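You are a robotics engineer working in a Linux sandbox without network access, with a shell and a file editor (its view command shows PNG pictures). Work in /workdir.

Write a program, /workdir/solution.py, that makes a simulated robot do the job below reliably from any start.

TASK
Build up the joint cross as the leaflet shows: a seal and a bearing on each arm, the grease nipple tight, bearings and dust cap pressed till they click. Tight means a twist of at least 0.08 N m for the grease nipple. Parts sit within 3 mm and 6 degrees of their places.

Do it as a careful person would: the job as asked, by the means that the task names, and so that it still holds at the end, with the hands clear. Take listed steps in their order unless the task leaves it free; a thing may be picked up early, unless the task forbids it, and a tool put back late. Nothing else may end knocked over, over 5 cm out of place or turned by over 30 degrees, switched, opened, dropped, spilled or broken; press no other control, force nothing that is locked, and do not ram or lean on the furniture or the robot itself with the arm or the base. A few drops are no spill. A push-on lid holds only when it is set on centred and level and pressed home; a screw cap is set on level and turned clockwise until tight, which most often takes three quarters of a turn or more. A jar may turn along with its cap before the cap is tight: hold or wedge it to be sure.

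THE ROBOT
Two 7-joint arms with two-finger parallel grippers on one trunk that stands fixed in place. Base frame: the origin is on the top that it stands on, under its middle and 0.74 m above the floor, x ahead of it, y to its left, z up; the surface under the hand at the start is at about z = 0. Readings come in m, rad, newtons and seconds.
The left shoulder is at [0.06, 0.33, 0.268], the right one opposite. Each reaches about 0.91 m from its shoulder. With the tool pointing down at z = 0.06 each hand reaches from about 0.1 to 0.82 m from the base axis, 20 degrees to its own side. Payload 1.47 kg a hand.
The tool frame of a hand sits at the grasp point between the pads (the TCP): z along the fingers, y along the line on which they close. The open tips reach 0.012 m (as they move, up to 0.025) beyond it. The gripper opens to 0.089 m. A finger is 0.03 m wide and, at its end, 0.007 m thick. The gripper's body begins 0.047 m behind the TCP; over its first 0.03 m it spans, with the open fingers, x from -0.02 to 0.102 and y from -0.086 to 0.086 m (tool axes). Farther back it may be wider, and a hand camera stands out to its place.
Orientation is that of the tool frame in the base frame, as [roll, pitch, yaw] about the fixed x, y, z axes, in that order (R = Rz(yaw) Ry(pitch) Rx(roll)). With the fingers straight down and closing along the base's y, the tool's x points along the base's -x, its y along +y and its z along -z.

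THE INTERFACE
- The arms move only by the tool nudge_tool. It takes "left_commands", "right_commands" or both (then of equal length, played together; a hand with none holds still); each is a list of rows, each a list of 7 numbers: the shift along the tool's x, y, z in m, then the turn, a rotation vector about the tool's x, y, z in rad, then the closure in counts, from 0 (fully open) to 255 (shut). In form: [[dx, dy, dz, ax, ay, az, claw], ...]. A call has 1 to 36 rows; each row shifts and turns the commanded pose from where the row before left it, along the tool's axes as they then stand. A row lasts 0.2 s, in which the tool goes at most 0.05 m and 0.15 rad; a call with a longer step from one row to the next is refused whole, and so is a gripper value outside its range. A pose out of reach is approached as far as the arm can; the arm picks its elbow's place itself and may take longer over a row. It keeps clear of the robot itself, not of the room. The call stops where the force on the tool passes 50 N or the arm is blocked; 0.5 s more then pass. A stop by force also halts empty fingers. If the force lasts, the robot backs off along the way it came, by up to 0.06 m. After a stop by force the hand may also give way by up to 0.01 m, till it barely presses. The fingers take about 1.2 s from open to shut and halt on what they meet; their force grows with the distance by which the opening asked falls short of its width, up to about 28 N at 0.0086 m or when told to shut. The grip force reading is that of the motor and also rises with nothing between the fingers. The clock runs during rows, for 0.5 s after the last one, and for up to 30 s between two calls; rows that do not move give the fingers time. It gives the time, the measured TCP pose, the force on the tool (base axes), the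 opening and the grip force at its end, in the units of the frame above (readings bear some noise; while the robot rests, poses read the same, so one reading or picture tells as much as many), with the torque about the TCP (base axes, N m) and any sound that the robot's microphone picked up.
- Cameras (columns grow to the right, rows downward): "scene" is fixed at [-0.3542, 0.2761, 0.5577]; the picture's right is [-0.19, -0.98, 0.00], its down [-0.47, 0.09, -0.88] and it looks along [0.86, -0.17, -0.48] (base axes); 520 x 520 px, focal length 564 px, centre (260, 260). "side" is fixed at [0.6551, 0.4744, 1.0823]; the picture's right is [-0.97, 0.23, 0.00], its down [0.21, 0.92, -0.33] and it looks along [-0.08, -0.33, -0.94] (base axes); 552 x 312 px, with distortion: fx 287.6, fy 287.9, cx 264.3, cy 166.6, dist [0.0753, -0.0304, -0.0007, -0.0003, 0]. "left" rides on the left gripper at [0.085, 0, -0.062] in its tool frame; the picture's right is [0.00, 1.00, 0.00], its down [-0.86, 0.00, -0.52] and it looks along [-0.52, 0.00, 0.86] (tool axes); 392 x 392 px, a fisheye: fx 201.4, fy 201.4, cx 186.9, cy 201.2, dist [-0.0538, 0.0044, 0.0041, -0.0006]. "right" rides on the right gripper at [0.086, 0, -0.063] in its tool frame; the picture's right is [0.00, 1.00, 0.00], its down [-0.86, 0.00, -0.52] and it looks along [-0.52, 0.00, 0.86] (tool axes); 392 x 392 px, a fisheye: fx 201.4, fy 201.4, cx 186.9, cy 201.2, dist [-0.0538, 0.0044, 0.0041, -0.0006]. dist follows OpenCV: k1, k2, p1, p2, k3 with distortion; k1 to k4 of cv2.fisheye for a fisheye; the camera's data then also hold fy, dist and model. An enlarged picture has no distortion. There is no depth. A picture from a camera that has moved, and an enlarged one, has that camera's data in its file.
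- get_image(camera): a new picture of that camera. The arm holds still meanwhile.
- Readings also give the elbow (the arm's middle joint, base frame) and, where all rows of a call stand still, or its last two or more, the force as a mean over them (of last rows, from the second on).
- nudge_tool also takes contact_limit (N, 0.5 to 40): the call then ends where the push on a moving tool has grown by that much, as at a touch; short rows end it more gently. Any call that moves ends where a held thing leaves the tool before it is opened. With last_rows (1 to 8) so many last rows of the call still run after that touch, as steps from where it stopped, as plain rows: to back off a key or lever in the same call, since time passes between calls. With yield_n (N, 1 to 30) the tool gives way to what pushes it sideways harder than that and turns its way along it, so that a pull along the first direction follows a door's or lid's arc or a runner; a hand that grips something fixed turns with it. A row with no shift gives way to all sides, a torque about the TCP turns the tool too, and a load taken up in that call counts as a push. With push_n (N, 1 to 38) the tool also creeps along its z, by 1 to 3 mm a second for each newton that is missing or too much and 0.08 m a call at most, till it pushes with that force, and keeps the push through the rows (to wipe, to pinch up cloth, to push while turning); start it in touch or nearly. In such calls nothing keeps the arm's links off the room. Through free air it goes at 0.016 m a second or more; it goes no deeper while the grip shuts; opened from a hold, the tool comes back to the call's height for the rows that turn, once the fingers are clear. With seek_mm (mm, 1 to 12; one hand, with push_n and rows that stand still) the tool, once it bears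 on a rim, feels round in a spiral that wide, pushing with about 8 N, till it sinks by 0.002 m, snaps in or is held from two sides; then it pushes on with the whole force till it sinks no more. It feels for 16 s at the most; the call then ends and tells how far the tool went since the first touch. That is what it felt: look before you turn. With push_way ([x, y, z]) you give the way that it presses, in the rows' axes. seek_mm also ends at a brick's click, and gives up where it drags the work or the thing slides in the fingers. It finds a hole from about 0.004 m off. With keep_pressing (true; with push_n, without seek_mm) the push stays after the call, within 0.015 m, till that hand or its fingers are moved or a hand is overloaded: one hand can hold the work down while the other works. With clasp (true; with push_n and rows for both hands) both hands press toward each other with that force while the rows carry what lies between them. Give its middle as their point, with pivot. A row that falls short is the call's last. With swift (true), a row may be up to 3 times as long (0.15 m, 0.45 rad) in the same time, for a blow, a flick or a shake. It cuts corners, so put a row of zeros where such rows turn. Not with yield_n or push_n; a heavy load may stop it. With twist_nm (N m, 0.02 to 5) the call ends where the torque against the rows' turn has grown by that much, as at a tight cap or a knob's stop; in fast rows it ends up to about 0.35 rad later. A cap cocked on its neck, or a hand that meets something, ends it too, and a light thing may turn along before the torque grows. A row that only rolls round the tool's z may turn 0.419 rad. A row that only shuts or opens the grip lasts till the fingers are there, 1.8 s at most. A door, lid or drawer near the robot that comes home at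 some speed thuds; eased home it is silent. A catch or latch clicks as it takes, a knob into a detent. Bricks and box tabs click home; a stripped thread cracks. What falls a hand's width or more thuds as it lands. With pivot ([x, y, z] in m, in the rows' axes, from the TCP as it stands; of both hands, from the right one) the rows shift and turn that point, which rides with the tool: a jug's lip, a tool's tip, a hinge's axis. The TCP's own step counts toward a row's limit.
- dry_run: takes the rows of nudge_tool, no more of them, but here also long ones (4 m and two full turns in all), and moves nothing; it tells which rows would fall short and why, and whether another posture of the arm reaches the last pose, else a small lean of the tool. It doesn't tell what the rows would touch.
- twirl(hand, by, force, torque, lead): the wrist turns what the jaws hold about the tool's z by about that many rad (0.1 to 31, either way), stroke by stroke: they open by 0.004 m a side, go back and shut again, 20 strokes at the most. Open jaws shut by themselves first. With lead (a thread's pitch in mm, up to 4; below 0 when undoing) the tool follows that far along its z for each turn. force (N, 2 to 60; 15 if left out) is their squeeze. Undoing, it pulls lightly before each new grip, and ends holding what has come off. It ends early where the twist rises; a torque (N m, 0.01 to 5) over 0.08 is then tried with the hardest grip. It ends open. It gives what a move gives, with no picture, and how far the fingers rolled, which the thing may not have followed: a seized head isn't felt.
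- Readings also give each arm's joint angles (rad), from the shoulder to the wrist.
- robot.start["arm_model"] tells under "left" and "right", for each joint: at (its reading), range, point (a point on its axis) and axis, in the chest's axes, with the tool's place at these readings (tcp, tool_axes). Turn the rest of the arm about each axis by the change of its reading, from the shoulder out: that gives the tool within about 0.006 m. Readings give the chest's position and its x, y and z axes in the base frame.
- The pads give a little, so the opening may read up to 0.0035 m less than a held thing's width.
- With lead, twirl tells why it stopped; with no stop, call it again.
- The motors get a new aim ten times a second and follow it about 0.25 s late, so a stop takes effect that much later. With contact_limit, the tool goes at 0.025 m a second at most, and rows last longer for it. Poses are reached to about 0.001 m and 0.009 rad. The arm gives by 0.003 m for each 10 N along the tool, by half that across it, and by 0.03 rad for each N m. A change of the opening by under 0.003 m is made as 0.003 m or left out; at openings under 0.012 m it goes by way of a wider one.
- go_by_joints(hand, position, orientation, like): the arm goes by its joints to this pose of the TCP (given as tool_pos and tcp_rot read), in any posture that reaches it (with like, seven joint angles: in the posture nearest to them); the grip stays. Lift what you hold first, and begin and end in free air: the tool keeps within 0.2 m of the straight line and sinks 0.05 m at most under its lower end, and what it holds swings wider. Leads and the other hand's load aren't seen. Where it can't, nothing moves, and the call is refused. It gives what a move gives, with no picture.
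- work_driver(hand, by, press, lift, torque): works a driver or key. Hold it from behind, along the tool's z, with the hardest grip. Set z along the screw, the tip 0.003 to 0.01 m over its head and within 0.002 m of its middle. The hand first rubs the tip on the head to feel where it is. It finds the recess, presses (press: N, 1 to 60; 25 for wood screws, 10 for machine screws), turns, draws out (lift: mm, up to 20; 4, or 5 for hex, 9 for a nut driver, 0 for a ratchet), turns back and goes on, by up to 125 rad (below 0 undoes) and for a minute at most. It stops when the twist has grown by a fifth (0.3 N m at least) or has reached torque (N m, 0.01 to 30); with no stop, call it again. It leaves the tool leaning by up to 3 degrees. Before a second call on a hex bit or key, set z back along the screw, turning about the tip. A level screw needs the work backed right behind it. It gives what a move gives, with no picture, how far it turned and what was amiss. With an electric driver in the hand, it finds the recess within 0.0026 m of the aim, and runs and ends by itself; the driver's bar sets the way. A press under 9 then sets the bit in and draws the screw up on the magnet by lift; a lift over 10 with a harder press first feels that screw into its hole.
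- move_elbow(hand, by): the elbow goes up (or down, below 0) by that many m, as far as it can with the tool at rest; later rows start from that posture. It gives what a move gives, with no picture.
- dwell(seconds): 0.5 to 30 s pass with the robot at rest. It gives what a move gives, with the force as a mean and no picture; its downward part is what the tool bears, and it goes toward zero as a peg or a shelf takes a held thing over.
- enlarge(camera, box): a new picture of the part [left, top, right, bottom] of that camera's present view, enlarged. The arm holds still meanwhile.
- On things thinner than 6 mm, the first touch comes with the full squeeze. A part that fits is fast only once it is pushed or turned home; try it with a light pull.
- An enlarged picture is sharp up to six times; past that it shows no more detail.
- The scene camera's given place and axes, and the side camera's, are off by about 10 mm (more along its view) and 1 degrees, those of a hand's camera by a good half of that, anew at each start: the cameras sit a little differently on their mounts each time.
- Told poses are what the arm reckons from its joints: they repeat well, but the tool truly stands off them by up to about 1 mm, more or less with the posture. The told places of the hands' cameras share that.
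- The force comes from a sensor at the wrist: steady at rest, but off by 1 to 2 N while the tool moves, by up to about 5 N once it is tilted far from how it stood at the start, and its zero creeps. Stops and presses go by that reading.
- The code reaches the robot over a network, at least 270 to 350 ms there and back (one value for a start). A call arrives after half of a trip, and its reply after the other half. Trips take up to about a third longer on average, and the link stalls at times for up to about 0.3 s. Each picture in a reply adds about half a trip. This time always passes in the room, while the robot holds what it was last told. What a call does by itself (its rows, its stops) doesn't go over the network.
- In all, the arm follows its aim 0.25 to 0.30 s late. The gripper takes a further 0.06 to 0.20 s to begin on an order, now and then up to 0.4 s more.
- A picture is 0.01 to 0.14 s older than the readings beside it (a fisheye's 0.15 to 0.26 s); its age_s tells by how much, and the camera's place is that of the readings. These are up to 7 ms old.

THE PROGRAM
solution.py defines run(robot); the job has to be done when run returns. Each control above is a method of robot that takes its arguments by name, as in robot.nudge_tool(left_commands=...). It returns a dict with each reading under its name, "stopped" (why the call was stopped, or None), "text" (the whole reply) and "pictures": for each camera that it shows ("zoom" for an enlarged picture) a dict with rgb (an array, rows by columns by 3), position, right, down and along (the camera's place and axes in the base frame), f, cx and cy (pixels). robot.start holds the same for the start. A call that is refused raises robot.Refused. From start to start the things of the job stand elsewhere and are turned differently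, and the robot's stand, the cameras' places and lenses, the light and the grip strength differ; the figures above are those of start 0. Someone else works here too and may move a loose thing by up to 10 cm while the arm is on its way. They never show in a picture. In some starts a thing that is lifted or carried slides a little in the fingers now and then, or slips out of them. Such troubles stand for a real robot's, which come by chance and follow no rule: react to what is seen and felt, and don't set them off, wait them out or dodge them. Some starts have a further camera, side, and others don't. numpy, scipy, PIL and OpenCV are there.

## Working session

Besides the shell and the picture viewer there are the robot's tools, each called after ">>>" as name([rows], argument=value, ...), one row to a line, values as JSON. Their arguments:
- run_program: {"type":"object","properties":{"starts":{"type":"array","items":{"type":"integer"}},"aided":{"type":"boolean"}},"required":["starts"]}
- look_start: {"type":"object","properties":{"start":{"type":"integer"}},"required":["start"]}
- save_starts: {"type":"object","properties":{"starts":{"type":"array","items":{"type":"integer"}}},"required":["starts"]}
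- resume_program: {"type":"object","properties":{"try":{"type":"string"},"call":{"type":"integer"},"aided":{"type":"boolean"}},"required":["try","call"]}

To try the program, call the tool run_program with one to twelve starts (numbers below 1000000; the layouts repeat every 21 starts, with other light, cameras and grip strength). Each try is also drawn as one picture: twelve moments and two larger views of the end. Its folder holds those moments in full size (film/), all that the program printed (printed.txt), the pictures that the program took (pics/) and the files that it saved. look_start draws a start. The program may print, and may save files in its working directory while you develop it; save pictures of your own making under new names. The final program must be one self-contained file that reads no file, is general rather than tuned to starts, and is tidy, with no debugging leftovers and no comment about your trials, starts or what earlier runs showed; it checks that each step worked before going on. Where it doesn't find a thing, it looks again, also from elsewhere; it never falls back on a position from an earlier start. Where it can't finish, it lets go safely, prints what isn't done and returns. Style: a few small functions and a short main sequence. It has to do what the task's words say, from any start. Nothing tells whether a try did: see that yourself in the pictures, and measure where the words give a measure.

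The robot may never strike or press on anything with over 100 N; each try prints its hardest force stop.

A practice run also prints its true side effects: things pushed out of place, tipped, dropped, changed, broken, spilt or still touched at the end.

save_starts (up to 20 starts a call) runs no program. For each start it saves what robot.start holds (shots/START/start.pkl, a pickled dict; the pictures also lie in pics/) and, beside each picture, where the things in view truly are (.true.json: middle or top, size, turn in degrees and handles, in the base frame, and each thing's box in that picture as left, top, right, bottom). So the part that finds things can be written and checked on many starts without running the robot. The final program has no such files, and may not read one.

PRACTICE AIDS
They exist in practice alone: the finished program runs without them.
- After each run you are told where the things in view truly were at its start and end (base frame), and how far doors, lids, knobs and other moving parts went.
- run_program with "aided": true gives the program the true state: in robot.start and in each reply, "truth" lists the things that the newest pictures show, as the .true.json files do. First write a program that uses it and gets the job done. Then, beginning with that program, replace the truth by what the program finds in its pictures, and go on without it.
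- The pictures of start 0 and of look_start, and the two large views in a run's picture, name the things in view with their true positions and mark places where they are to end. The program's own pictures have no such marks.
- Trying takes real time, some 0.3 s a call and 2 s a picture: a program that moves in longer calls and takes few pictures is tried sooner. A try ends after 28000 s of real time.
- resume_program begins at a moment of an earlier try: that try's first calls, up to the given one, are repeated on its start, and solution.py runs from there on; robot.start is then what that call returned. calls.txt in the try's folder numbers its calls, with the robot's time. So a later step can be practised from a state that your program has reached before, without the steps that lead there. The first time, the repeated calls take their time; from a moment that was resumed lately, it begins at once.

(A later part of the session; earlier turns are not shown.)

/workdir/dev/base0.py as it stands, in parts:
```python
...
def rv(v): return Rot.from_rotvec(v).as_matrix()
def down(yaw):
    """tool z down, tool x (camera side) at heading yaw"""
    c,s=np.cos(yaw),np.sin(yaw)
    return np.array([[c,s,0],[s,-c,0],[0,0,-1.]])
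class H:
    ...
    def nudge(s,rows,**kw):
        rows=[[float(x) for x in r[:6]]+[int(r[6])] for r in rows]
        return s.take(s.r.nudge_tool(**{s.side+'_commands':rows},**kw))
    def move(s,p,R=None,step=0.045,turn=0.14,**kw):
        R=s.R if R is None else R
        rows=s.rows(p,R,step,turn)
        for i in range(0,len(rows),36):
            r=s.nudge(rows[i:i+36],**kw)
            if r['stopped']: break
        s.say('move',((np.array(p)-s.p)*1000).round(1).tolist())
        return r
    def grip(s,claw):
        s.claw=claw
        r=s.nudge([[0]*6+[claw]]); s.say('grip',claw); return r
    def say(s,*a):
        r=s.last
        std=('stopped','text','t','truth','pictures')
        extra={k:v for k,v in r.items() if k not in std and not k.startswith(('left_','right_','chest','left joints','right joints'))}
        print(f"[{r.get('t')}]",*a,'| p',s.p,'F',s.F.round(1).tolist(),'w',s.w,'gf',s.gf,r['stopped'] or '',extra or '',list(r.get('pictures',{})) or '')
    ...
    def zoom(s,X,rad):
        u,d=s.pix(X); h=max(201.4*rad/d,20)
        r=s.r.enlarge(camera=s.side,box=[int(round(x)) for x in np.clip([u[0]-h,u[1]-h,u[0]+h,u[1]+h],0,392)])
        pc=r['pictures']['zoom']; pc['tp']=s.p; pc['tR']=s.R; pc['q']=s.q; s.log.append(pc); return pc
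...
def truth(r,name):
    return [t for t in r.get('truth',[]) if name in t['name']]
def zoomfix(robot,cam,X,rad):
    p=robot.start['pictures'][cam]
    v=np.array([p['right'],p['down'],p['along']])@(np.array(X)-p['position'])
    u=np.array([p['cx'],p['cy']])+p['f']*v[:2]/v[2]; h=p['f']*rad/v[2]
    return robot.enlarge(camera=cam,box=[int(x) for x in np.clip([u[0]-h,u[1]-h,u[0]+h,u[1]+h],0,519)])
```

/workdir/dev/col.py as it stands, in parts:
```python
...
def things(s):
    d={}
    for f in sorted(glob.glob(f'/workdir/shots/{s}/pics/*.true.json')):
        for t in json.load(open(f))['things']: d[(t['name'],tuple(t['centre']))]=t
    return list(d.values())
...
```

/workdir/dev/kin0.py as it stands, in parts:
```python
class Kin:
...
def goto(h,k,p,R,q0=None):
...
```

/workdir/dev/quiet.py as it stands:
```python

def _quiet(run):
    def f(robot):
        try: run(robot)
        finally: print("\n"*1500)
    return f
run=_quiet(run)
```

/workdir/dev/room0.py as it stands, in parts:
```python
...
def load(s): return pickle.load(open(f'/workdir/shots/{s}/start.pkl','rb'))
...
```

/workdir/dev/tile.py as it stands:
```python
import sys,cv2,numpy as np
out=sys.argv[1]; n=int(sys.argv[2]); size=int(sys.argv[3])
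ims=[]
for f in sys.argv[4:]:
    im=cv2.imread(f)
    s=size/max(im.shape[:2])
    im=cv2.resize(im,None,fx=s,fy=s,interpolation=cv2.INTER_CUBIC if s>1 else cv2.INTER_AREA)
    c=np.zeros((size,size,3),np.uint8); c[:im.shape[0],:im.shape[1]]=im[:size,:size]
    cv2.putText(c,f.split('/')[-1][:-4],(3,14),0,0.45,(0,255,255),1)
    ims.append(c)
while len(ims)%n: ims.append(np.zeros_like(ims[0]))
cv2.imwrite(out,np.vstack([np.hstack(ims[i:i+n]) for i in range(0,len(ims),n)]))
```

View /workdir/start0/pics/000_scene.png

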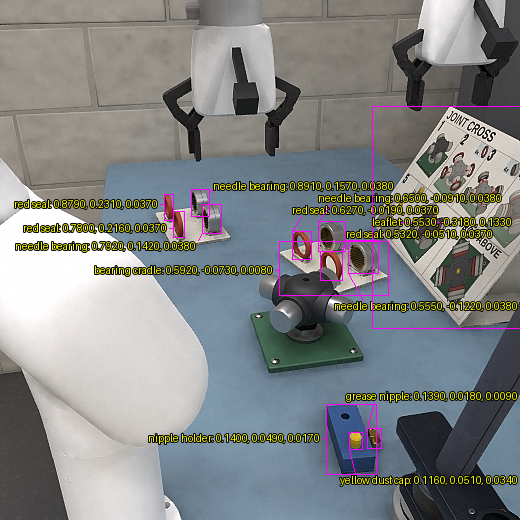

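View /workdir/start0/pics/000_side.png

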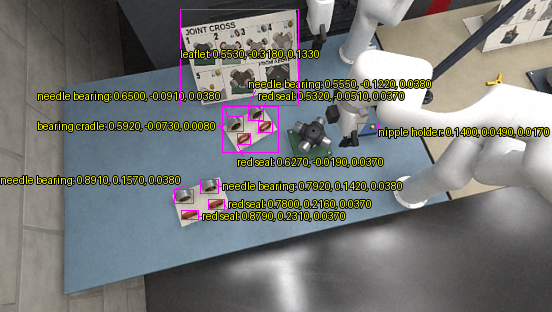

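```bash
cd /workdir; python -c "
import sys; sys.path.insert(0,'dev')
from col import *
for s in range(20):
    st=load(s); print(s, list(st['pictures']), st['left_tool_pos'], st['right_tool_pos'])
    if s in (0,4):
        for t in things(s): print('   ',{k:v for k,v in t.items() if k not in ('box',)})
"; cat runs/007_start0/printed.txt | grep -v '^$' | cut -c1-220; ls runs/007_start0
```

```text
0 ['scene', 'right', 'left', 'side'] [0.3596, 0.1532, 0.3313] [0.3645, -0.1437, 0.3792]
    {'name': 'red seal', 'centre': [0.627, -0.019, 0.037], 'size': [0.058, 0.058, 0.01], 'yaw': -162.0, 'tilt': 90, 'foot_top_z': [0.008, 0.066]}
    {'name': 'red seal', 'centre': [0.532, -0.051, 0.037], 'size': [0.058, 0.058, 0.01], 'yaw': -162.0, 'tilt': 90, 'foot_top_z': [0.008, 0.066]}
    {'name': 'red seal', 'centre': [0.879, 0.231, 0.037], 'size': [0.058, 0.058, 0.01], 'yaw': -171.0, 'tilt': 90, 'foot_top_z': [0.008, 0.066]}
    {'name': 'red seal', 'centre': [0.78, 0.216, 0.037], 'size': [0.058, 0.058, 0.01], 'yaw': -171.0, 'tilt': 90, 'foot_top_z': [0.008, 0.066]}
    {'name': 'needle bearing', 'centre': [0.65, -0.091, 0.038], 'size': [0.06, 0.059, 0.027], 'yaw': -162.0, 'tilt': 90, 'foot_top_z': [0.008, 0.067]}
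    {'name': 'needle bearing', 'centre': [0.555, -0.122, 0.038], 'size': [0.06, 0.059, 0.027], 'yaw': -162.0, 'tilt': 90, 'foot_top_z': [0.008, 0.067]}
    {'name': 'needle bearing', 'centre': [0.891, 0.157, 0.038], 'size': [0.06, 0.059, 0.027], 'yaw': -171.0, 'tilt': 90, 'foot_top_z': [0.008, 0.067]}
    {'name': 'needle bearing', 'centre': [0.792, 0.142, 0.038], 'size': [0.06, 0.059, 0.027], 'yaw': -171.0, 'tilt': 90, 'foot_top_z': [0.008, 0.067]}
    {'name': 'grease nipple', 'centre': [0.139, 0.018, 0.009], 'size': [0.02, 0.017, 0.029], 'yaw': 79.0, 'tilt': 90, 'foot_top_z': [0.0, 0.017]}
    {'name': 'yellow dust cap', 'centre': [0.116, 0.051, 0.034], 'size': [0.014, 0.014, 0.015], 'yaw': -95.0, 'tilt': 0, 'foot_top_z': [0.026, 0.041]}
    {'name': 'leaflet', 'centre': [0.553, -0.318, 0.133], 'size': [0.42, 0.193, 0.265], 'yaw': 179.0, 'tilt': 0, 'foot_top_z': [0.0, 0.265]}
    {'name': 'nipple holder', 'centre': [0.14, 0.049, 0.017], 'size': [0.09, 0.04, 0.034], 'yaw': 175.0, 'tilt': 0, 'foot_top_z': [0.0, 0.034]}
    {'name': 'bearing cradle', 'centre': [0.592, -0.073, 0.008], 'size': [0.19, 0.13, 0.015], 'yaw': -162.0, 'tilt': 0, 'foot_top_z': [0.0, 0.015]}
1 ['scene', 'right', 'left', 'side'] [0.3598, 0.1535, 0.3991] [0.3725, -0.1207, 0.3528]
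2 ['scene', 'right', 'left', 'side'] [0.3381, 0.197, 0.3808] [0.3635, -0.1461, 0.3103]
3 ['scene', 'right', 'left', 'side'] [0.4052, 0.4238, 0.3967] [0.3139, 0.0618, 0.4008]
4 ['scene', 'right', 'left', 'side'] [0.4884, 0.0797, 0.3979] [0.3199, -0.2256, 0.3807]
    {'name': 'red seal', 'centre': [0.367, -0.155, 0.037], 'size': [0.058, 0.058, 0.01], 'yaw': 3.0, 'tilt': 90, 'foot_top_z': [0.008, 0.066]}
    {'name': 'red seal', 'centre': [0.467, -0.15, 0.037], 'size': [0.058, 0.058, 0.01], 'yaw': 3.0, 'tilt': 90, 'foot_top_z': [0.008, 0.066]}
    {'name': 'red seal', 'centre': [0.105, -0.168, 0.037], 'size': [0.058, 0.058, 0.01], 'yaw': 5.0, 'tilt': 90, 'foot_top_z': [0.008, 0.066]}
    {'name': 'red seal', 'centre': [0.205, -0.159, 0.037], 'size': [0.058, 0.058, 0.01], 'yaw': 5.0, 'tilt': 90, 'foot_top_z': [0.008, 0.066]}
    {'name': 'needle bearing', 'centre': [0.363, -0.081, 0.038], 'size': [0.06, 0.059, 0.027], 'yaw': 3.0, 'tilt': 90, 'foot_top_z': [0.008, 0.067]}
    {'name': 'needle bearing', 'centre': [0.463, -0.075, 0.038], 'size': [0.06, 0.059, 0.027], 'yaw': 3.0, 'tilt': 90, 'foot_top_z': [0.008, 0.067]}
    {'name': 'needle bearing', 'centre': [0.099, -0.093, 0.038], 'size': [0.06, 0.059, 0.027], 'yaw': 5.0, 'tilt': 90, 'foot_top_z': [0.008, 0.067]}
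    {'name': 'needle bearing', 'centre': [0.199, -0.085, 0.038], 'size': [0.06, 0.059, 0.027], 'yaw': 5.0, 'tilt': 90, 'foot_top_z': [0.008, 0.067]}
    {'name': 'grease nipple', 'centre': [0.781, -0.025, 0.009], 'size': [0.02, 0.017, 0.029], 'yaw': -119.0, 'tilt': 90, 'foot_top_z': [0.0, 0.017]}
    {'name': 'yellow dust cap', 'centre': [0.799, -0.192, 0.034], 'size': [0.014, 0.014, 0.015], 'yaw': 127.0, 'tilt': 0, 'foot_top_z': [0.026, 0.041]}
    {'name': 'leaflet', 'centre': [0.585, 0.206, 0.133], 'size': [0.42, 0.193, 0.265], 'yaw': 12.0, 'tilt': 0, 'foot_top_z': [0.0, 0.265]}
    {'name': 'bearing cradle', 'centre': [0.415, -0.113, 0.008], 'size': [0.19, 0.13, 0.015], 'yaw': 3.0, 'tilt': 0, 'foot_top_z': [0.0, 0.015]}
    {'name': 'bearing cradle', 'centre': [0.152, -0.124, 0.008], 'size': [0.19, 0.13, 0.015], 'yaw': 5.0, 'tilt': 0, 'foot_top_z': [0.0, 0.015]}
5 ['scene', 'right', 'left', 'side'] [0.3812, 0.2624, 0.2932] [0.5322, -0.0817, 0.348]
6 ['scene', 'right', 'left', 'side'] [0.3839, 0.0781, 0.3366] [0.3394, -0.3152, 0.394]
7 ['scene', 'right', 'left', 'side'] [0.3842, 0.0764, 0.3248] [0.3792, -0.2661, 0.3125]
8 ['scene', 'right', 'left', 'side'] [0.3494, 0.1757, 0.3737] [0.3742, -0.1161, 0.3668]
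9 ['scene', 'right', 'left', 'side'] [0.4137, 0.2077, 0.3119] [0.3638, -0.1451, 0.3576]
10 ['scene', 'right', 'left', 'side'] [0.3754, 0.1113, 0.3482] [0.5497, -0.3302, 0.3491]
11 ['scene', 'right', 'left', 'side'] [0.3871, 0.053, 0.3396] [0.3985, -0.234, 0.3382]
12 ['scene', 'right', 'left', 'side'] [0.3885, -0.0487, 0.3046] [0.324, -0.3304, 0.3785]
13 ['scene', 'right', 'left', 'side'] [0.382, 0.0873, 0.3889] [0.3615, -0.2895, 0.3166]
14 ['scene', 'right', 'left', 'side'] [0.3153, -0.0569, 0.3822] [0.3876, -0.5107, 0.3181]
15 ['scene', 'right', 'left', 'side'] [0.344, 0.1872, 0.3735] [0.3537, -0.168, 0.3564]
16 ['scene', 'right', 'left', 'side'] [0.389, -0.0438, 0.3068] [0.4044, -0.4929, 0.3676]
17 ['scene', 'right', 'left', 'side'] [0.3303, 0.2098, 0.3503] [0.3846, -0.0738, 0.3358]
18 ['scene', 'right', 'left', 'side'] [0.3513, 0.1726, 0.3548] [0.383, -0.0817, 0.3505]
19 ['scene', 'right', 'left', 'side'] [0.3187, -0.0312, 0.3952] [0.3367, -0.4846, 0.3762]
[6.9] joints [0.     0.0002 0.0003] [ 0.717  0.494 -0.044  1.494  0.023  1.154  2.557] | p [ 0.5303 -0.0521  0.1867] F [0.4, -0.1, 0.1] w 0.0887 gf 0.1   
[8.1] grip 35 | p [ 0.5302 -0.0523  0.1865] F [0.3, 0.0, -0.1] w 0.0768 gf 0.0   
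[10.5] move [-0.1, 0.6, -1.3] | p [ 0.5304 -0.0525  0.0503] F [0.3, -0.1, 0.0] w 0.0768 gf 0.1   
[14.0] grip 80 | p [ 0.5302 -0.0522  0.0501] F [0.2, -0.1, 0.1] w 0.0609 gf 0.0   
[15.5] still | p [ 0.5302 -0.0522  0.0501] F [0.2, 0.1, 0.1] w 0.0609 gf 0.0   
[17.6] grip 90 | p [ 0.5302 -0.0522  0.0502] F [0.0, 0.1, 0.3] w 0.0583 gf 0.7   
[19.1] still | p [ 0.5302 -0.0522  0.0502] F [0.3, 0.1, 0.4] w 0.0583 gf 0.9   
[21.1] grip 100 | p [ 0.5302 -0.0522  0.0502] F [0.1, 0.2, 0.3] w 0.0551 gf 1.3   
[22.6] still | p [ 0.5302 -0.0521  0.0501] F [0.3, 0.2, -0.1] w 0.0545 gf 0.4   
[24.4] grip 110 | p [ 0.5302 -0.0522  0.0503] F [0.3, 0.2, 0.9] w 0.0513 gf 0.9   
[25.9] still | p [ 0.5302 -0.0522  0.0503] F [0.3, -0.1, 1.0] w 0.0513 gf 1.6   
[28.7] move [0.0, 0.0, 1.1] | p [ 0.5303 -0.0519  0.1859] F [0.3, -0.1, -0.6] w 0.0513 gf 0.8   
   truth red seal [0.532, -0.051, 0.172] [0.058, 0.058, 0.01] -162.0 89 in tool [0.0005 0.0017 0.014 ]
[33.3] joints [ 0.0005 -0.0003  0.0003] [ 1.009  0.201 -0.272  1.948  0.063  0.998  3.063] | p [ 0.4356 -0.0218  0.1783] F [0.2, 0.4, -0.1] w 0.0513 gf 1.4   
[35.2] move [-0.5, 1.0, -0.6] | p [ 0.433  -0.0195  0.0912] F [0.3, 0.0, -0.2] w 0.0513 gf 2.0   
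[37.9] move [-0.5, -0.3, 0.4] | p [ 0.433  -0.0182  0.0902] F [0.5, 0.1, -0.2] w 0.0513 gf 1.1   
[40.2] move [-1.1, 1.1, -0.6] | p [ 0.4252 -0.0112  0.0912] F [3.9, -2.7, -0.1] w 0.0519 gf 3.5   
[41.6]   s 0.07933738084913061 | p [ 0.425  -0.011   0.0915] F [3.6, -2.3, 0.0] w 0.0525 gf 3.9   
[43.1] move [-1.8, 2.5, -1.1] | p [ 0.4202 -0.0069  0.0917] F [7.0, -6.8, 0.0] w 0.0531 gf 6.5   
[44.6]   s 0.07290270914033303 | p [ 0.4201 -0.0068  0.0919] F [6.3, -6.3, -0.1] w 0.0536 gf 6.2   
[48.2] move [-0.4, 0.8, 0.1] | p [0.4117 0.0019 0.0905] F [0.6, -0.1, -0.3] w 0.0516 gf 16.6 stopped in row 4 (left hand): the held thing left the tool; the commanded pose is now the measured one {'stopped in row 4 (left
[50.2]   s 0.06095260453828037 | p [0.413  0.003  0.0904] F [0.2, 0.2, -0.1] w 0.0505 gf 0.2 stopped in row 3 (left hand): the held thing left the tool; the commanded pose is now the measured one {'stopped in row 3 (left
[51.8] move [-6.3, 3.2, -0.4] | p [0.4134 0.0037 0.091 ] F [0.4, 0.1, 0.2] w 0.0505 gf 0.1 stopped in row 2 (left hand): the force on the tool changed by as much as was asked; the commanded pose now lies on the row's lin
[53.2]   s 0.060811183182043066 | p [0.4135 0.0037 0.0909] F [0.8, 0.1, 0.3] w 0.0505 gf 0.0   
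[54.7] move [-8.4, 5.5, 0.0] | p [0.4134 0.0035 0.0906] F [1.9, -1.3, -1.2] w 0.0505 gf 0.1 stopped in row 3 (left hand): the force on the tool changed by as much as was asked; the commanded pose now lies on the row's li
[56.2]   s 0.060881893860161726 | p [0.4135 0.0036 0.0906] F [1.6, -1.6, -1.7] w 0.0505 gf 0.0   
[57.8] move [-9.9, 6.9, 0.0] | p [0.4134 0.0036 0.0906] F [1.3, -1.0, -1.0] w 0.0505 gf 0.0 stopped in row 4 (left hand): the force on the tool changed by as much as was asked; the commanded pose now lies on the row's li
[59.3]   s 0.060952604538280386 | p [0.4134 0.0034 0.0903] F [0.9, -0.7, -0.4] w 0.0505 gf 0.0   
[60.8] move [-11.1, 8.5, 0.2] | p [0.4132 0.0034 0.0904] F [1.4, -0.8, -0.8] w 0.0505 gf 0.1 stopped in row 3 (left hand): the force on the tool changed by as much as was asked; the commanded pose now lies on the row's l
[62.3]   s 0.060811183182043094 | p [0.4132 0.0034 0.0904] F [1.5, -0.4, -0.9] w 0.0505 gf 0.0   
[65.2] grip 35 | p [0.4131 0.0036 0.0907] F [0.0, 0.2, 0.0] w 0.0763 gf 0.0   
[67.2] move [0.0, -0.5, 0.1] | p [0.4131 0.0041 0.1906] F [0.3, 0.2, 0.3] w 0.0763 gf 0.0   
[70.5] joints [-0.0007 -0.0003  0.0004] [ 0.756  0.785 -0.024  1.018  0.017  1.34   2.616] | p [ 0.5547 -0.1228  0.1873] F [0.3, 0.4, 0.0] w 0.0763 gf 0.0   
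[73.0] move [0.4, 0.6, -0.2] | p [ 0.5536 -0.1237  0.0499] F [0.4, 0.1, -0.2] w 0.0763 gf 0.0   
[77.3] grip 255 | p [ 0.5532 -0.1233  0.0502] F [1.5, -0.2, 0.3] w 0.06 gf 27.6   
[79.8] move [0.5, -0.2, 0.9] | p [ 0.5535 -0.1229  0.1868] F [0.3, 0.0, -3.5] w 0.06 gf 28.1   
   truth needle bearing [0.554, -0.122, 0.174] [0.06, 0.059, 0.027] -162.0 90 in tool [0.0008 0.0008 0.0126]
[84.7] joints [-0.0003 -0.0004  0.0003] [ 0.972  0.234 -0.237  1.904  0.065  1.009  3.065] | p [ 0.4434 -0.0287  0.1783] F [0.5, -0.3, -3.3] w 0.06 gf 27.3   
[86.6] move [0.8, 0.4, -0.4] | p [ 0.4388 -0.026   0.091 ] F [0.5, 0.1, -3.6] w 0.06 gf 27.6   
[89.3] move [-0.5, -0.3, 0.7] | p [ 0.4401 -0.0253  0.0899] F [0.0, -0.1, -3.4] w 0.06 gf 27.3   
[91.5] move [0.5, 0.6, -0.5] | p [ 0.4306 -0.0177  0.0911] F [0.3, 0.2, -3.5] w 0.06 gf 27.8   
[93.0]   s 0.08810550493584383 | p [ 0.4308 -0.0176  0.0909] F [0.4, 0.1, -3.6] w 0.06 gf 27.5   
[94.2] move [-1.9, 2.1, -0.6] | p [ 0.4302 -0.0164  0.0912] F [3.6, -3.9, -6.1] w 0.06 gf 27.1   
[95.7]   s 0.08676200205158936 | p [ 0.4301 -0.0164  0.0912] F [3.7, -4.0, -6.2] w 0.06 gf 27.5   
[97.1] move [2.1, -2.6, 0.3] | p [ 0.4234 -0.0089  0.0903] F [-0.8, -1.2, -3.4] w 0.06 gf 27.6   
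[98.6]   s 0.07679179643685906 | p [ 0.4234 -0.009   0.0903] F [-1.9, -1.0, -3.4] w 0.06 gf 27.7   
[99.7] move [-1.0, 0.5, 0.2] | p [ 0.4236 -0.0091  0.0904] F [-0.1, -1.3, -3.5] w 0.06 gf 27.9   
[101.2]   s 0.07665037508062175 | p [ 0.4233 -0.0089  0.0904] F [0.1, -0.3, -2.7] w 0.06 gf 27.2   
[102.6] move [-0.1, 0.1, 0.2] | p [ 0.4199 -0.0059  0.0904] F [0.2, -1.1, -5.0] w 0.06 gf 28.1   
[104.0]   s 0.07212489168102784 | p [ 0.4199 -0.0059  0.0904] F [-0.6, -0.4, -5.6] w 0.06 gf 27.0   
[105.2] move [-1.3, 1.4, 0.1] | p [ 0.4197 -0.0058  0.0905] F [4.9, -6.0, -9.3] w 0.06 gf 27.5   
[106.7]   s 0.07191275964667186 | p [ 0.4196 -0.0059  0.0905] F [5.0, -6.0, -9.3] w 0.06 gf 27.6   
[107.8] move [-2.1, 2.8, 0.0] | p [ 0.4191 -0.0058  0.0906] F [10.8, -11.7, -13.8] w 0.06 gf 27.6   
[109.3]   s 0.07148849557795993 | p [ 0.4191 -0.0058  0.0907] F [10.8, -11.9, -13.6] w 0.06 gf 27.2   
[110.6] move [-2.0, 2.7, -0.5] | p [ 0.4176 -0.0043  0.0911] F [14.4, -15.9, -14.9] w 0.0603 gf 28.0  {'heard': 'snap'} 
[112.0]   s 0.06922575387816299 | p [ 0.4175 -0.0042  0.0912] F [14.5, -15.7, -14.6] w 0.0603 gf 27.7   
[113.5] move [-1.8, 2.3, -1.5] | p [ 0.416  -0.0025  0.0921] F [-0.9, 0.4, -2.9] w 0.0603 gf 27.5 stopped in row 2 (left hand): the force on the tool passed its limit at 50 N (the readings are from after the stop); the c
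[114.9]   s 0.06696301217836603 | p [ 0.416  -0.0025  0.0922] F [1.4, -1.4, -3.6] w 0.0603 gf 27.7  {'stops so far': '1, the hardest at 50 N'} 
[116.3] move [-3.2, 3.8, -1.5] | p [ 0.4159 -0.0025  0.0921] F [7.3, -7.3, -5.9] w 0.0603 gf 27.3  {'stops so far': '1, the hardest at 50 N'} 
[117.8]   s 0.06689230150024739 | p [ 0.4159 -0.0025  0.0922] F [8.0, -7.8, -6.0] w 0.0603 gf 27.8  {'stops so far': '1, the hardest at 50 N'} 
[121.1] grip 35 | p [ 0.416  -0.0025  0.0922] F [0.3, -0.1, 0.2] w 0.0768 gf 0.0  {'stops so far': '1, the hardest at 50 N'} 
[123.0] move [3.0, -3.5, 1.7] | p [0.413  0.001  0.1905] F [0.4, 0.1, 0.2] w 0.0768 gf 0.1  {'stops so far': '1, the hardest at 50 N'} 
calls.txt
film
film.png
pics
printed.txt
solution.py
```

```bash
cd /workdir; cat > dev/e5.py <<'EOF'
C=np.array([0.3689,0.0451,0.0786])
def still(L,n=3,**kw):
    return L.nudge([[0]*6+[L.claw]]*n,**kw)
def hand(robot,box=(110,170,265,325)):
    robot.enlarge(camera='left',box=list(box))
def rel(L,name,r=None):
    for t in truth(r or L.last,name):
        if np.linalg.norm(np.array(t['centre'])-L.p)<0.15: print('   truth',t['name'],t['centre'],t['size'],t['yaw'],t['tilt'],'in tool',L.R.T@(t['centre']-L.p))
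def run(robot):
    L=H(robot,'left'); K=Kin(robot.start,'left')
    S=np.array([0.5303,-0.0519,0.037]); B=np.array([0.554,-0.1231,0.0377]); y=np.radians(108)
    R=down(y+np.pi/2)
    goto(L,K,S+[0,0,0.15],R); L.grip(170)
    L.move(S+[0,0,0.0475],R,step=0.02); still(L); L.move(S+[0,0,0.0475],R); hand(robot)
    L.grip(255); still(L); L.say('still'); hand(robot)
    L.move(S+[0,0,0.15],R,step=0.02); still(L); hand(robot); rel(L,'seal',robot.get_image(camera='left'))
    t=np.radians(-135); a=np.array([np.cos(t),np.sin(t),0]); R=down(t-np.pi/2); h=np.array([0,0,0.0475])
    goto(L,K,C+a*0.095+[0,0,0.1],R); L.move(C+a*0.09+h,R,step=0.02); still(L); L.move(C+a*0.09+h,R); hand(robot); rel(L,'seal',robot.get_image(camera='left'))
    for s in (0.08,0.076,0.072,0.068,0.064):
        L.move(C+a*s+h,R,step=0.004,contact_limit=15); still(L); L.say('  s',(L.p-C)@a)
    hand(robot); zoomfix(robot,'scene',C+a*0.05,0.07)
    L.grip(205); L.move(L.p+[0,0,0.06],R,step=0.02); rel(L,'seal',robot.get_image(camera='left')); L.zoom(C+a*0.05,0.05)
    R=down(t); L.grip(128); h=np.array([0,0,0.018])
    goto(L,K,C+a*0.095+[0,0,0.1],R); L.move(C+a*0.095+h,R,step=0.02); still(L); L.move(C+a*0.095+h,R); hand(robot)
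    for s in (0.085,0.08,0.076,0.074,0.072,0.070,0.068):
        L.move(C+a*s+h,R,step=0.004,contact_limit=25); still(L); L.say('  s',(L.p-C)@a)
        if abs(L.F@a)>25: break
    hand(robot); zoomfix(robot,'scene',C+a*0.05,0.07)
    L.move(L.p+a*0.01,R); L.move(L.p+[0,0,0.1],R,step=0.02); rel(L,'seal',robot.get_image(camera='left')); L.zoom(C+a*0.05,0.05)
    L.grip(35)
    goto(L,K,B+[0,0,0.15],down(y)); L.move(B+[0,0,0.014],down(y),step=0.02); still(L)
    L.grip(255); L.move(B+[0,0,0.15],down(y),step=0.02); still(L); hand(robot); rel(L,'bear',robot.get_image(camera='left'))
    R=down(t+np.pi); h=np.array([0,0,0.014])
    goto(L,K,C+a*0.105+[0,0,0.1],R); L.move(C+a*0.1+h,R,step=0.02); still(L); L.move(C+a*0.1+h,R); hand(robot)
    for s in (0.088,0.084,0.08,0.076,0.074,0.072,0.07,0.068,0.066,0.064,0.062):
        L.move(C+a*s+h,R,step=0.004,contact_limit=25); still(L); L.say('  s',(L.p-C)@a); 
        if abs(L.F@a)>30: break
    hand(robot); zoomfix(robot,'scene',C+a*0.05,0.07)
    L.grip(35); L.move(L.p+[0,0,0.1],R,step=0.02); L.zoom(C+a*0.05,0.05); r=robot.get_image(camera='left'); rel(L,'bear',r); rel(L,'seal',r)
    # far bearing by its faces, into the empty slot
    B2=B+0.1*np.array([np.cos(np.radians(18)),np.sin(np.radians(18)),0]); R=down(y-np.pi/2)@rv([0,np.radians(30),0]); z=R[:,2]
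    L.grip(120); goto(L,K,B2-z*0.12,R); L.move(B2-z*0.03,R,step=0.02); still(L); hand(robot); L.grip(255)
    L.move(L.p+[0,0,0.05],R,step=0.02); hand(robot); rel(L,'bear',robot.get_image(camera='left'))
    L.move(B-z*0.03+[0,0,0.05],R,step=0.02); L.move(B-z*0.03,R,step=0.01,contact_limit=6); L.grip(120); L.move(L.p-z*0.08,R); hand(robot); rel(L,'bear',robot.get_image(camera='left'))
EOF
cat dev/base0.py dev/kin0.py dev/e5.py dev/quiet.py > solution.py
```

```text
(no output)
```

>>> run_program(starts=[0], aided=true)

```text
start 0: the program ran to its end; ended at 166 s after 118 calls; force stops 0; side effects: none; picture: runs/008_start0/film.png
truly, at the start (base frame, m): red seal middle [0.627, -0.019, 0.037], turned -162.0 degrees; red seal middle [0.532, -0.051, 0.037], turned -162.0 degrees; red seal middle [0.879, 0.231, 0.037], turned -171.0 degrees; red seal middle [0.78, 0.216, 0.037], turned -171.0 degrees; needle bearing middle [0.65, -0.091, 0.038], turned -162.0 degrees; needle bearing middle [0.555, -0.122, 0.038], turned -162.0 degrees; needle bearing middle [0.891, 0.157, 0.038], turned -171.0 degrees; needle bearing middle [0.792, 0.142, 0.038], turned -171.0 degrees; grease nipple middle [0.139, 0.018, 0.009], turned 79.0 degrees; yellow dust cap middle [0.116, 0.051, 0.034], turned -95.0 degrees; leaflet middle [0.553, -0.318, 0.133], turned 179.0 degrees; nipple holder middle [0.14, 0.049, 0.017], turned 175.0 degrees; bearing cradle middle [0.592, -0.073, 0.008], turned -162.0 degrees
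truly, at the end (base frame, m): red seal middle [0.627, -0.019, 0.037], turned -162.0 degrees; red seal middle [0.334, 0.009, 0.078], turned 135.0 degrees; red seal middle [0.879, 0.231, 0.037], turned -171.0 degrees; red seal middle [0.78, 0.216, 0.037], turned -171.0 degrees; needle bearing middle [0.555, -0.123, 0.038], turned -161.0 degrees; needle bearing middle [0.32, -0.005, 0.078], turned 135.0 degrees; needle bearing middle [0.891, 0.157, 0.038], turned -171.0 degrees; needle bearing middle [0.792, 0.142, 0.038], turned -171.0 degrees; grease nipple middle [0.139, 0.018, 0.009], turned 79.0 degrees; yellow dust cap middle [0.116, 0.051, 0.034], turned -95.0 degrees; bearing cradle middle [0.592, -0.073, 0.008], turned -162.0 degrees; leaflet middle [0.553, -0.318, 0.133], turned 179.0 degrees; nipple holder middle [0.14, 0.049, 0.017], turned 175.0 degrees
0.4, 0.3, -3.7] w 0.0267 gf 27.7   
   truth needle bearing [0.65, -0.091, 0.087] [0.06, 0.059, 0.027] -161.0 91 in tool [0.0011 0.     0.0313]
   truth bearing cradle [0.592, -0.073, 0.008] [0.19, 0.13, 0.015] -162.0 0 in tool [-0.0813 -0.0348  0.0751]
[156.9] move [0.0, 0.2, -1.2] | p [ 0.5397 -0.1279  0.1149] F [0.4, 0.6, -3.2] w 0.0267 gf 27.4   
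[159.8] move [0.2, 0.8, -1.3] | p [ 0.5395 -0.1285  0.065 ] F [0.4, 0.9, 0.2] w 0.0267 gf 27.9   
[162.4] grip 120 | p [ 0.5394 -0.1284  0.0649] F [0.3, 0.3, 0.1] w 0.0476 gf 0.0   
[165.3] move [-9.8, -2.6, 18.6] | p [ 0.5112 -0.1382  0.1156] F [0.3, 0.0, 0.5] w 0.0476 gf 0.1  {'left hand out of reach, approached as far as the arm can': "row 2 (row 2: the arm would meet the robot's body; short by 0.02 m and 0.0 rad)"} 
   truth needle bearing [0.555, -0.123, 0.038] [0.06, 0.059, 0.027] -161.0 90 in tool [ 0.0017 -0.0009  0.0904]
   truth bearing cradle [0.592, -0.073, 0.008] [0.19, 0.13, 0.015] -162.0 0 in tool [ 0.0308 -0.0369  0.1416]
```

```bash
cd /workdir; grep -v '^$' runs/008_start0/printed.txt | cut -c1-190; ls runs/008_start0/pics; python dev/tile.py dev/t.png 5 300 runs/008_start0/pics/*zoom*.png
```

```text
[2.2] joints [-0.0005  0.0004  0.    ] [ 0.66   0.497  0.028  1.487 -0.016  1.161 -2.136] | p [ 0.5308 -0.0523  0.187 ] F [0.0, 0.3, 0.0] w 0.0887 gf 0.1   
[4.2] grip 170 | p [ 0.5306 -0.052   0.1872] F [-0.1, 0.2, 0.1] w 0.0296 gf 0.1   
[6.2] move [0.0, -0.1, -0.5] | p [ 0.5303 -0.0518  0.085 ] F [-0.1, 0.3, 0.4] w 0.0296 gf 0.1   
[8.8] move [0.1, -0.2, 0.8] | p [ 0.5302 -0.0517  0.0837] F [0.0, -0.1, 0.4] w 0.0296 gf 0.1   
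[11.0] grip 255 | p [ 0.5304 -0.0518  0.0838] F [-0.1, 0.0, 0.2] w 0.0099 gf 28.1   
[12.6] still | p [ 0.5304 -0.0518  0.0838] F [-0.1, 0.0, 0.1] w 0.0099 gf 27.9   
[15.1] move [0.1, -0.5, 0.2] | p [ 0.5302 -0.0514  0.1868] F [0.0, 0.2, -0.7] w 0.0099 gf 27.8   
   truth red seal [0.531, -0.052, 0.14] [0.058, 0.058, 0.01] -162.0 90 in tool [-0.0009 -0.0001  0.0467]
[19.9] joints [0.0003 0.0002 0.0003] [ 0.85  -0.082  0.117  2.281  0.016  0.941 -2.969] | p [ 0.3014 -0.0223  0.1783] F [0.5, 0.1, -0.1] w 0.0099 gf 27.7   
[21.4] move [-0.3, -0.5, 0.0] | p [ 0.3056 -0.018   0.1261] F [0.0, 0.2, 0.0] w 0.0099 gf 27.7   
[24.1] move [-0.1, 0.5, -0.4] | p [ 0.3054 -0.019   0.1265] F [0.2, 0.2, 0.0] w 0.0099 gf 28.0   
   truth red seal [0.307, -0.019, 0.08] [0.058, 0.058, 0.01] 135.0 90 in tool [-0.001   0.001   0.0465]
[26.6] move [-0.2, -0.2, 0.0] | p [ 0.3125 -0.0113  0.1261] F [0.0, 0.3, -0.4] w 0.0099 gf 28.1   
[28.1]   s 0.07997377695219851 | p [ 0.3124 -0.0115  0.1261] F [0.0, 0.4, -0.3] w 0.0099 gf 28.0   
[29.2] move [-0.2, -0.0, 0.8] | p [ 0.3154 -0.0086  0.1253] F [-0.1, 0.5, -1.1] w 0.0099 gf 27.9   
[30.7]   s 0.07558971490884193 | p [ 0.3155 -0.0084  0.1252] F [0.2, 0.8, -1.1] w 0.0099 gf 28.4   
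[31.8] move [0.6, 0.3, 0.7] | p [ 0.3174 -0.0061  0.1254] F [-0.9, -1.1, -2.7] w 0.0099 gf 27.6   
[33.3]   s 0.07233702371538382 | p [ 0.3176 -0.0059  0.1254] F [-1.2, -0.7, -2.6] w 0.0099 gf 28.3   
[34.6] move [0.6, 0.7, 0.6] | p [ 0.3202 -0.0037  0.1255] F [-1.5, -2.6, -5.5] w 0.0099 gf 27.6   
[36.2]   s 0.0685893577750951 | p [ 0.3204 -0.0034  0.1255] F [-1.1, -2.1, -5.4] w 0.0099 gf 28.5   
[37.5] move [0.2, -0.1, 0.7] | p [ 0.3234 -0.0001  0.1254] F [-1.7, -2.3, -7.1] w 0.0099 gf 27.9   
[39.0]   s 0.0639224530192639 | p [0.3236 0.     0.1254] F [-1.8, -1.3, -8.0] w 0.0099 gf 27.7   
[42.7] grip 205 | p [ 0.3241 -0.0001  0.1254] F [0.0, 0.2, 0.1] w 0.0177 gf 0.0   
[44.2] move [-0.1, -0.4, -3.2] | p [0.3242 0.0003 0.1886] F [0.4, 0.4, 0.2] w 0.0177 gf 0.1   
   truth red seal [0.325, 0.0, 0.078] [0.058, 0.058, 0.01] 135.0 90 in tool [-0.0006  0.0002  0.1106]
[47.0] grip 128 | p [0.3241 0.0003 0.1881] F [0.1, 0.2, -0.1] w 0.0447 gf 0.1   
[50.0] joints [0.0005 0.     0.    ] [ 0.894 -0.08   0.077  2.278  0.003  0.946 -1.393] | p [ 0.3012 -0.0221  0.1786] F [0.0, 0.4, 0.1] w 0.0447 gf 0.2   
[51.9] move [-0.8, 0.3, 0.1] | p [ 0.3025 -0.0224  0.0965] F [0.5, 0.1, 0.1] w 0.0447 gf 0.1   
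[54.5] move [0.4, 0.2, 0.1] | p [ 0.3013 -0.0223  0.0965] F [0.5, 0.2, 0.1] w 0.0447 gf 0.1   
[56.5] move [-0.8, -0.4, 0.5] | p [ 0.3096 -0.0146  0.0961] F [0.2, -0.1, 0.1] w 0.0447 gf 0.1   
[58.0]   s 0.08442854967367378 | p [ 0.3094 -0.0148  0.0962] F [0.2, -0.1, 0.2] w 0.0447 gf 0.1   
[59.3] move [0.1, 0.2, -1.2] | p [ 0.3122 -0.0117  0.0978] F [-0.2, -0.3, 0.4] w 0.0447 gf 0.0   
[60.8]   s 0.0803273303427918 | p [ 0.312  -0.0116  0.0974] F [0.0, -0.1, 0.1] w 0.0447 gf 0.0   
[62.1] move [-0.2, 0.9, 0.0] | p [ 0.3154 -0.0095  0.0966] F [-0.1, 0.0, 0.5] w 0.0447 gf 0.0   
[63.6]   s 0.07643824304626579 | p [ 0.3154 -0.0095  0.0965] F [0.3, 0.2, 0.2] w 0.0447 gf 0.0   
[64.7] move [-0.1, -0.6, 0.1] | p [ 0.3167 -0.0066  0.0965] F [0.2, -0.2, 0.1] w 0.0447 gf 0.0   
[66.2]   s 0.0734683945652823 | p [ 0.3167 -0.0066  0.0964] F [0.1, 0.3, -0.1] w 0.0447 gf 0.0   
[67.3] move [-0.2, 0.1, -0.3] | p [ 0.3182 -0.0059  0.0969] F [-0.1, 0.0, 0.3] w 0.0447 gf 0.2   
[68.8]   s 0.07198347032479054 | p [ 0.318  -0.0058  0.0965] F [0.1, 0.4, 0.2] w 0.0447 gf 0.0   
[69.9] move [0.7, 1.0, 0.0] | p [ 0.3187 -0.0054  0.0966] F [-1.6, -1.5, 0.7] w 0.0447 gf 0.1   
[71.4]   s 0.07127636354360399 | p [ 0.3185 -0.0053  0.0965] F [-1.7, -1.8, 0.5] w 0.0447 gf 0.3   
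[72.5] move [2.4, 2.0, 0.2] | p [ 0.3184 -0.005   0.0964] F [-4.7, -6.6, -1.2] w 0.0447 gf 0.3   
[74.1]   s 0.07113494218736667 | p [ 0.3184 -0.005   0.0964] F [-4.6, -6.9, -1.3] w 0.0447 gf 0.1   
[76.2] move [-3.6, -3.3, -0.5] | p [ 0.3149 -0.0088  0.0969] F [0.4, 0.2, 0.5] w 0.0447 gf 0.2   
[78.3] move [-0.2, -0.2, -0.2] | p [ 0.3151 -0.0086  0.1971] F [0.1, 0.1, 0.0] w 0.0447 gf 0.0   
   truth red seal [0.334, 0.009, 0.078] [0.058, 0.058, 0.01] 135.0 90 in tool [-0.0256 -0.0015  0.1191]
[81.1] grip 35 | p [ 0.315  -0.0088  0.1972] F [0.1, 0.3, -0.1] w 0.0768 gf 0.1   
[86.9] joints [0.0001 0.     0.0003] [ 0.756  0.782 -0.021  1.025  0.012  1.337  2.623] | p [ 0.5539 -0.1231  0.1874] F [0.3, 0.1, -0.1] w 0.0768 gf 0.0   
[89.2] move [0.0, 0.1, -0.9] | p [ 0.554  -0.1232  0.0526] F [0.1, 0.0, 0.7] w 0.0768 gf 0.0   
[93.1] grip 255 | p [ 0.5537 -0.1231  0.0521] F [0.4, 0.4, 0.3] w 0.0603 gf 27.9   
[95.6] move [0.2, 0.4, 0.6] | p [ 0.5538 -0.1235  0.1871] F [0.4, 0.0, -3.1] w 0.0603 gf 27.9   
   truth needle bearing [0.555, -0.123, 0.173] [0.06, 0.059, 0.027] -162.0 90 in tool [0.0002 0.0013 0.0139]
[100.6] joints [ 0.0009 -0.0001  0.0006] [ 0.934 -0.075  0.058  2.274  0.007  0.944  1.773] | p [ 0.2938 -0.029   0.178 ] F [0.4, 0.1, -3.5] w 0.0603 gf 27.6   
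[102.5] move [-0.8, 0.2, -0.4] | p [ 0.299  -0.0258  0.093 ] F [0.0, 0.4, -3.5] w 0.0603 gf 27.6   
[105.0] move [-0.1, -0.2, 0.8] | p [ 0.2983 -0.0254  0.0918] F [0.4, 0.2, -3.4] w 0.0603 gf 27.8   
[107.0] move [-0.2, 0.2, -0.8] | p [ 0.3069 -0.0173  0.0934] F [0.2, 0.4, -3.2] w 0.0603 gf 27.5   
[108.6]   s 0.08831763697019981 | p [ 0.3067 -0.0176  0.0934] F [0.1, 0.4, -3.4] w 0.0603 gf 27.7   
[109.9] move [-0.2, -0.5, 0.5] | p [ 0.3097 -0.0138  0.0921] F [1.1, -0.4, -5.7] w 0.0603 gf 27.7   
[111.4]   s 0.08372144289248723 | p [ 0.3095 -0.0139  0.0921] F [1.9, 0.2, -5.9] w 0.0603 gf 27.6   
[112.5] move [0.8, 0.7, 0.3] | p [ 0.3115 -0.0122  0.0923] F [-0.6, -0.2, -5.7] w 0.0603 gf 27.5   
[114.0]   s 0.08096372644585971 | p [ 0.3116 -0.0121  0.0923] F [-0.8, 0.1, -5.9] w 0.0603 gf 27.0   
[115.3] move [-0.2, -0.3, 0.2] | p [ 0.3154 -0.0083  0.0924] F [-0.3, -0.9, -6.3] w 0.0603 gf 27.4   
[116.8]   s 0.07558971490884192 | p [ 0.3154 -0.0083  0.0924] F [-0.4, -0.4, -5.9] w 0.0603 gf 27.4   
[118.0] move [-0.6, -0.6, 0.2] | p [ 0.3172 -0.0066  0.0924] F [-0.8, 0.1, -5.6] w 0.0603 gf 27.5   
[119.5]   s 0.07304413049657038 | p [ 0.3172 -0.0065  0.0924] F [1.4, 0.6, -6.4] w 0.0603 gf 27.5   
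[120.7] move [0.8, 0.8, 0.2] | p [ 0.3172 -0.0066  0.0924] F [-1.0, -0.2, -8.0] w 0.0603 gf 27.7   
[122.2]   s 0.07297341981845169 | p [ 0.3173 -0.0065  0.0924] F [-2.2, -0.1, -8.5] w 0.0603 gf 27.8   
[123.4] move [0.9, 1.1, 0.4] | p [ 0.3185 -0.0055  0.0922] F [-2.9, -3.2, -9.5] w 0.0603 gf 27.7   
[124.9]   s 0.07148849557795994 | p [ 0.3184 -0.0055  0.0922] F [-2.9, -3.1, -9.6] w 0.0603 gf 27.3   
[126.0] move [2.2, 2.3, 0.4] | p [ 0.3186 -0.0053  0.0922] F [-6.8, -6.7, -9.6] w 0.0603 gf 27.3   
[127.4]   s 0.07120565286548534 | p [ 0.3186 -0.0053  0.0922] F [-6.9, -6.5, -9.5] w 0.0603 gf 28.0   
[128.7] move [3.6, 3.5, 0.4] | p [ 0.3186 -0.0051  0.0922] F [-12.3, -13.4, -11.9] w 0.0603 gf 27.4   
[130.2]   s 0.07099352083112938 | p [ 0.3186 -0.005   0.0922] F [-12.3, -13.3, -12.2] w 0.0603 gf 27.6   
[131.8] move [1.4, 1.8, -1.7] | p [ 0.3222 -0.002   0.0943] F [-2.6, 2.4, -2.6] w 0.0603 gf 28.3 stopped in row 2 (left hand): the force on the tool changed by as much as was asked; the comm
[133.2]   s 0.06625590539717952 | p [ 0.3221 -0.0018  0.0946] F [2.5, 0.3, -3.4] w 0.0603 gf 28.0   
[134.6] move [3.0, 3.0, -1.9] | p [ 0.3221 -0.0017  0.0945] F [-3.2, -4.1, 1.1] w 0.0603 gf 28.2   
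[136.2]   s 0.06618519471906086 | p [ 0.3221 -0.0017  0.0944] F [-3.3, -3.7, 0.6] w 0.0603 gf 28.1   
[139.5] grip 35 | p [ 0.3221 -0.0016  0.0944] F [0.5, 0.3, 0.1] w 0.0771 gf 0.1   
[141.7] move [-2.8, -3.0, 1.0] | p [0.3249 0.0014 0.1934] F [0.6, 0.3, 0.1] w 0.0771 gf 0.1   
   truth needle bearing [0.32, -0.005, 0.078] [0.06, 0.059, 0.027] 135.0 90 in tool [-0.0085  0.0008  0.1154]
   truth red seal [0.334, 0.009, 0.078] [0.058, 0.058, 0.01] 135.0 90 in tool [0.0113 0.001  0.1154]
[144.3] grip 120 | p [0.3249 0.0014 0.1929] F [0.3, 0.3, 0.0] w 0.0473 gf 0.0   
[146.5] joints [-0.0006  0.0003  0.0006] [ 0.812  0.698  0.002  1.403 -0.614  0.901  1.485] | p [ 0.5926 -0.111   0.141 ] F [0.4, 0.0, 0.2] w 0.0473 gf 0.0   
[148.4] move [0.0, -0.1, -1.0] | p [ 0.6348 -0.0967  0.0647] F [0.4, 0.2, 0.7] w 0.0473 gf 0.1   
[152.1] grip 255 | p [ 0.6344 -0.0963  0.0648] F [0.7, 0.7, 1.1] w 0.0267 gf 27.6   
[153.8] move [0.2, -0.2, 1.2] | p [ 0.6342 -0.0961  0.1136] F [0.4, 0.3, -3.7] w 0.0267 gf 27.7   
   truth needle bearing [0.65, -0.091, 0.087] [0.06, 0.059, 0.027] -161.0 91 in tool [0.0011 0.     0.0313]
   truth bearing cradle [0.592, -0.073, 0.008] [0.19, 0.13, 0.015] -162.0 0 in tool [-0.0813 -0.0348  0.0751]
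[156.9] move [0.0, 0.2, -1.2] | p [ 0.5397 -0.1279  0.1149] F [0.4, 0.6, -3.2] w 0.0267 gf 27.4   
[159.8] move [0.2, 0.8, -1.3] | p [ 0.5395 -0.1285  0.065 ] F [0.4, 0.9, 0.2] w 0.0267 gf 27.9   
[162.4] grip 120 | p [ 0.5394 -0.1284  0.0649] F [0.3, 0.3, 0.1] w 0.0476 gf 0.0   
[165.3] move [-9.8, -2.6, 18.6] | p [ 0.5112 -0.1382  0.1156] F [0.3, 0.0, 0.5] w 0.0476 gf 0.1  {'left hand out of reach, approached as far as the arm can': "row 2 (row 2: the arm would mee
   truth needle bearing [0.555, -0.123, 0.038] [0.06, 0.059, 0.027] -161.0 90 in tool [ 0.0017 -0.0009  0.0904]
   truth bearing cradle [0.592, -0.073, 0.008] [0.19, 0.13, 0.015] -162.0 0 in tool [ 0.0308 -0.0369  0.1416]
000_left.json
000_left.png
000_right.json
000_right.png
000_scene.json
000_scene.png
000_side.json
000_side.png
007_zoom.json
007_zoom.png
011_zoom.json
011_zoom.png
014_zoom.json
014_zoom.png
015_left.json
015_left.png
021_zoom.json
021_zoom.png
022_left.json
022_left.png
036_zoom.json
036_zoom.png
037_zoom.json
037_zoom.png
041_left.json
041_left.png
042_zoom.json
042_zoom.png
049_zoom.json
049_zoom.png
068_zoom.json
068_zoom.png
069_zoom.json
069_zoom.png
073_left.json
073_left.png
074_zoom.json
074_zoom.png
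084_zoom.json
084_zoom.png
085_left.json
085_left.png
091_zoom.json
091_zoom.png
119_zoom.json
119_zoom.png
120_zoom.json
120_zoom.png
123_zoom.json
123_zoom.png
125_left.json
125_left.png
131_zoom.json
131_zoom.png
134_zoom.json
134_zoom.png
135_left.json
135_left.png
141_zoom.json
141_zoom.png
142_left.json
142_left.png
```

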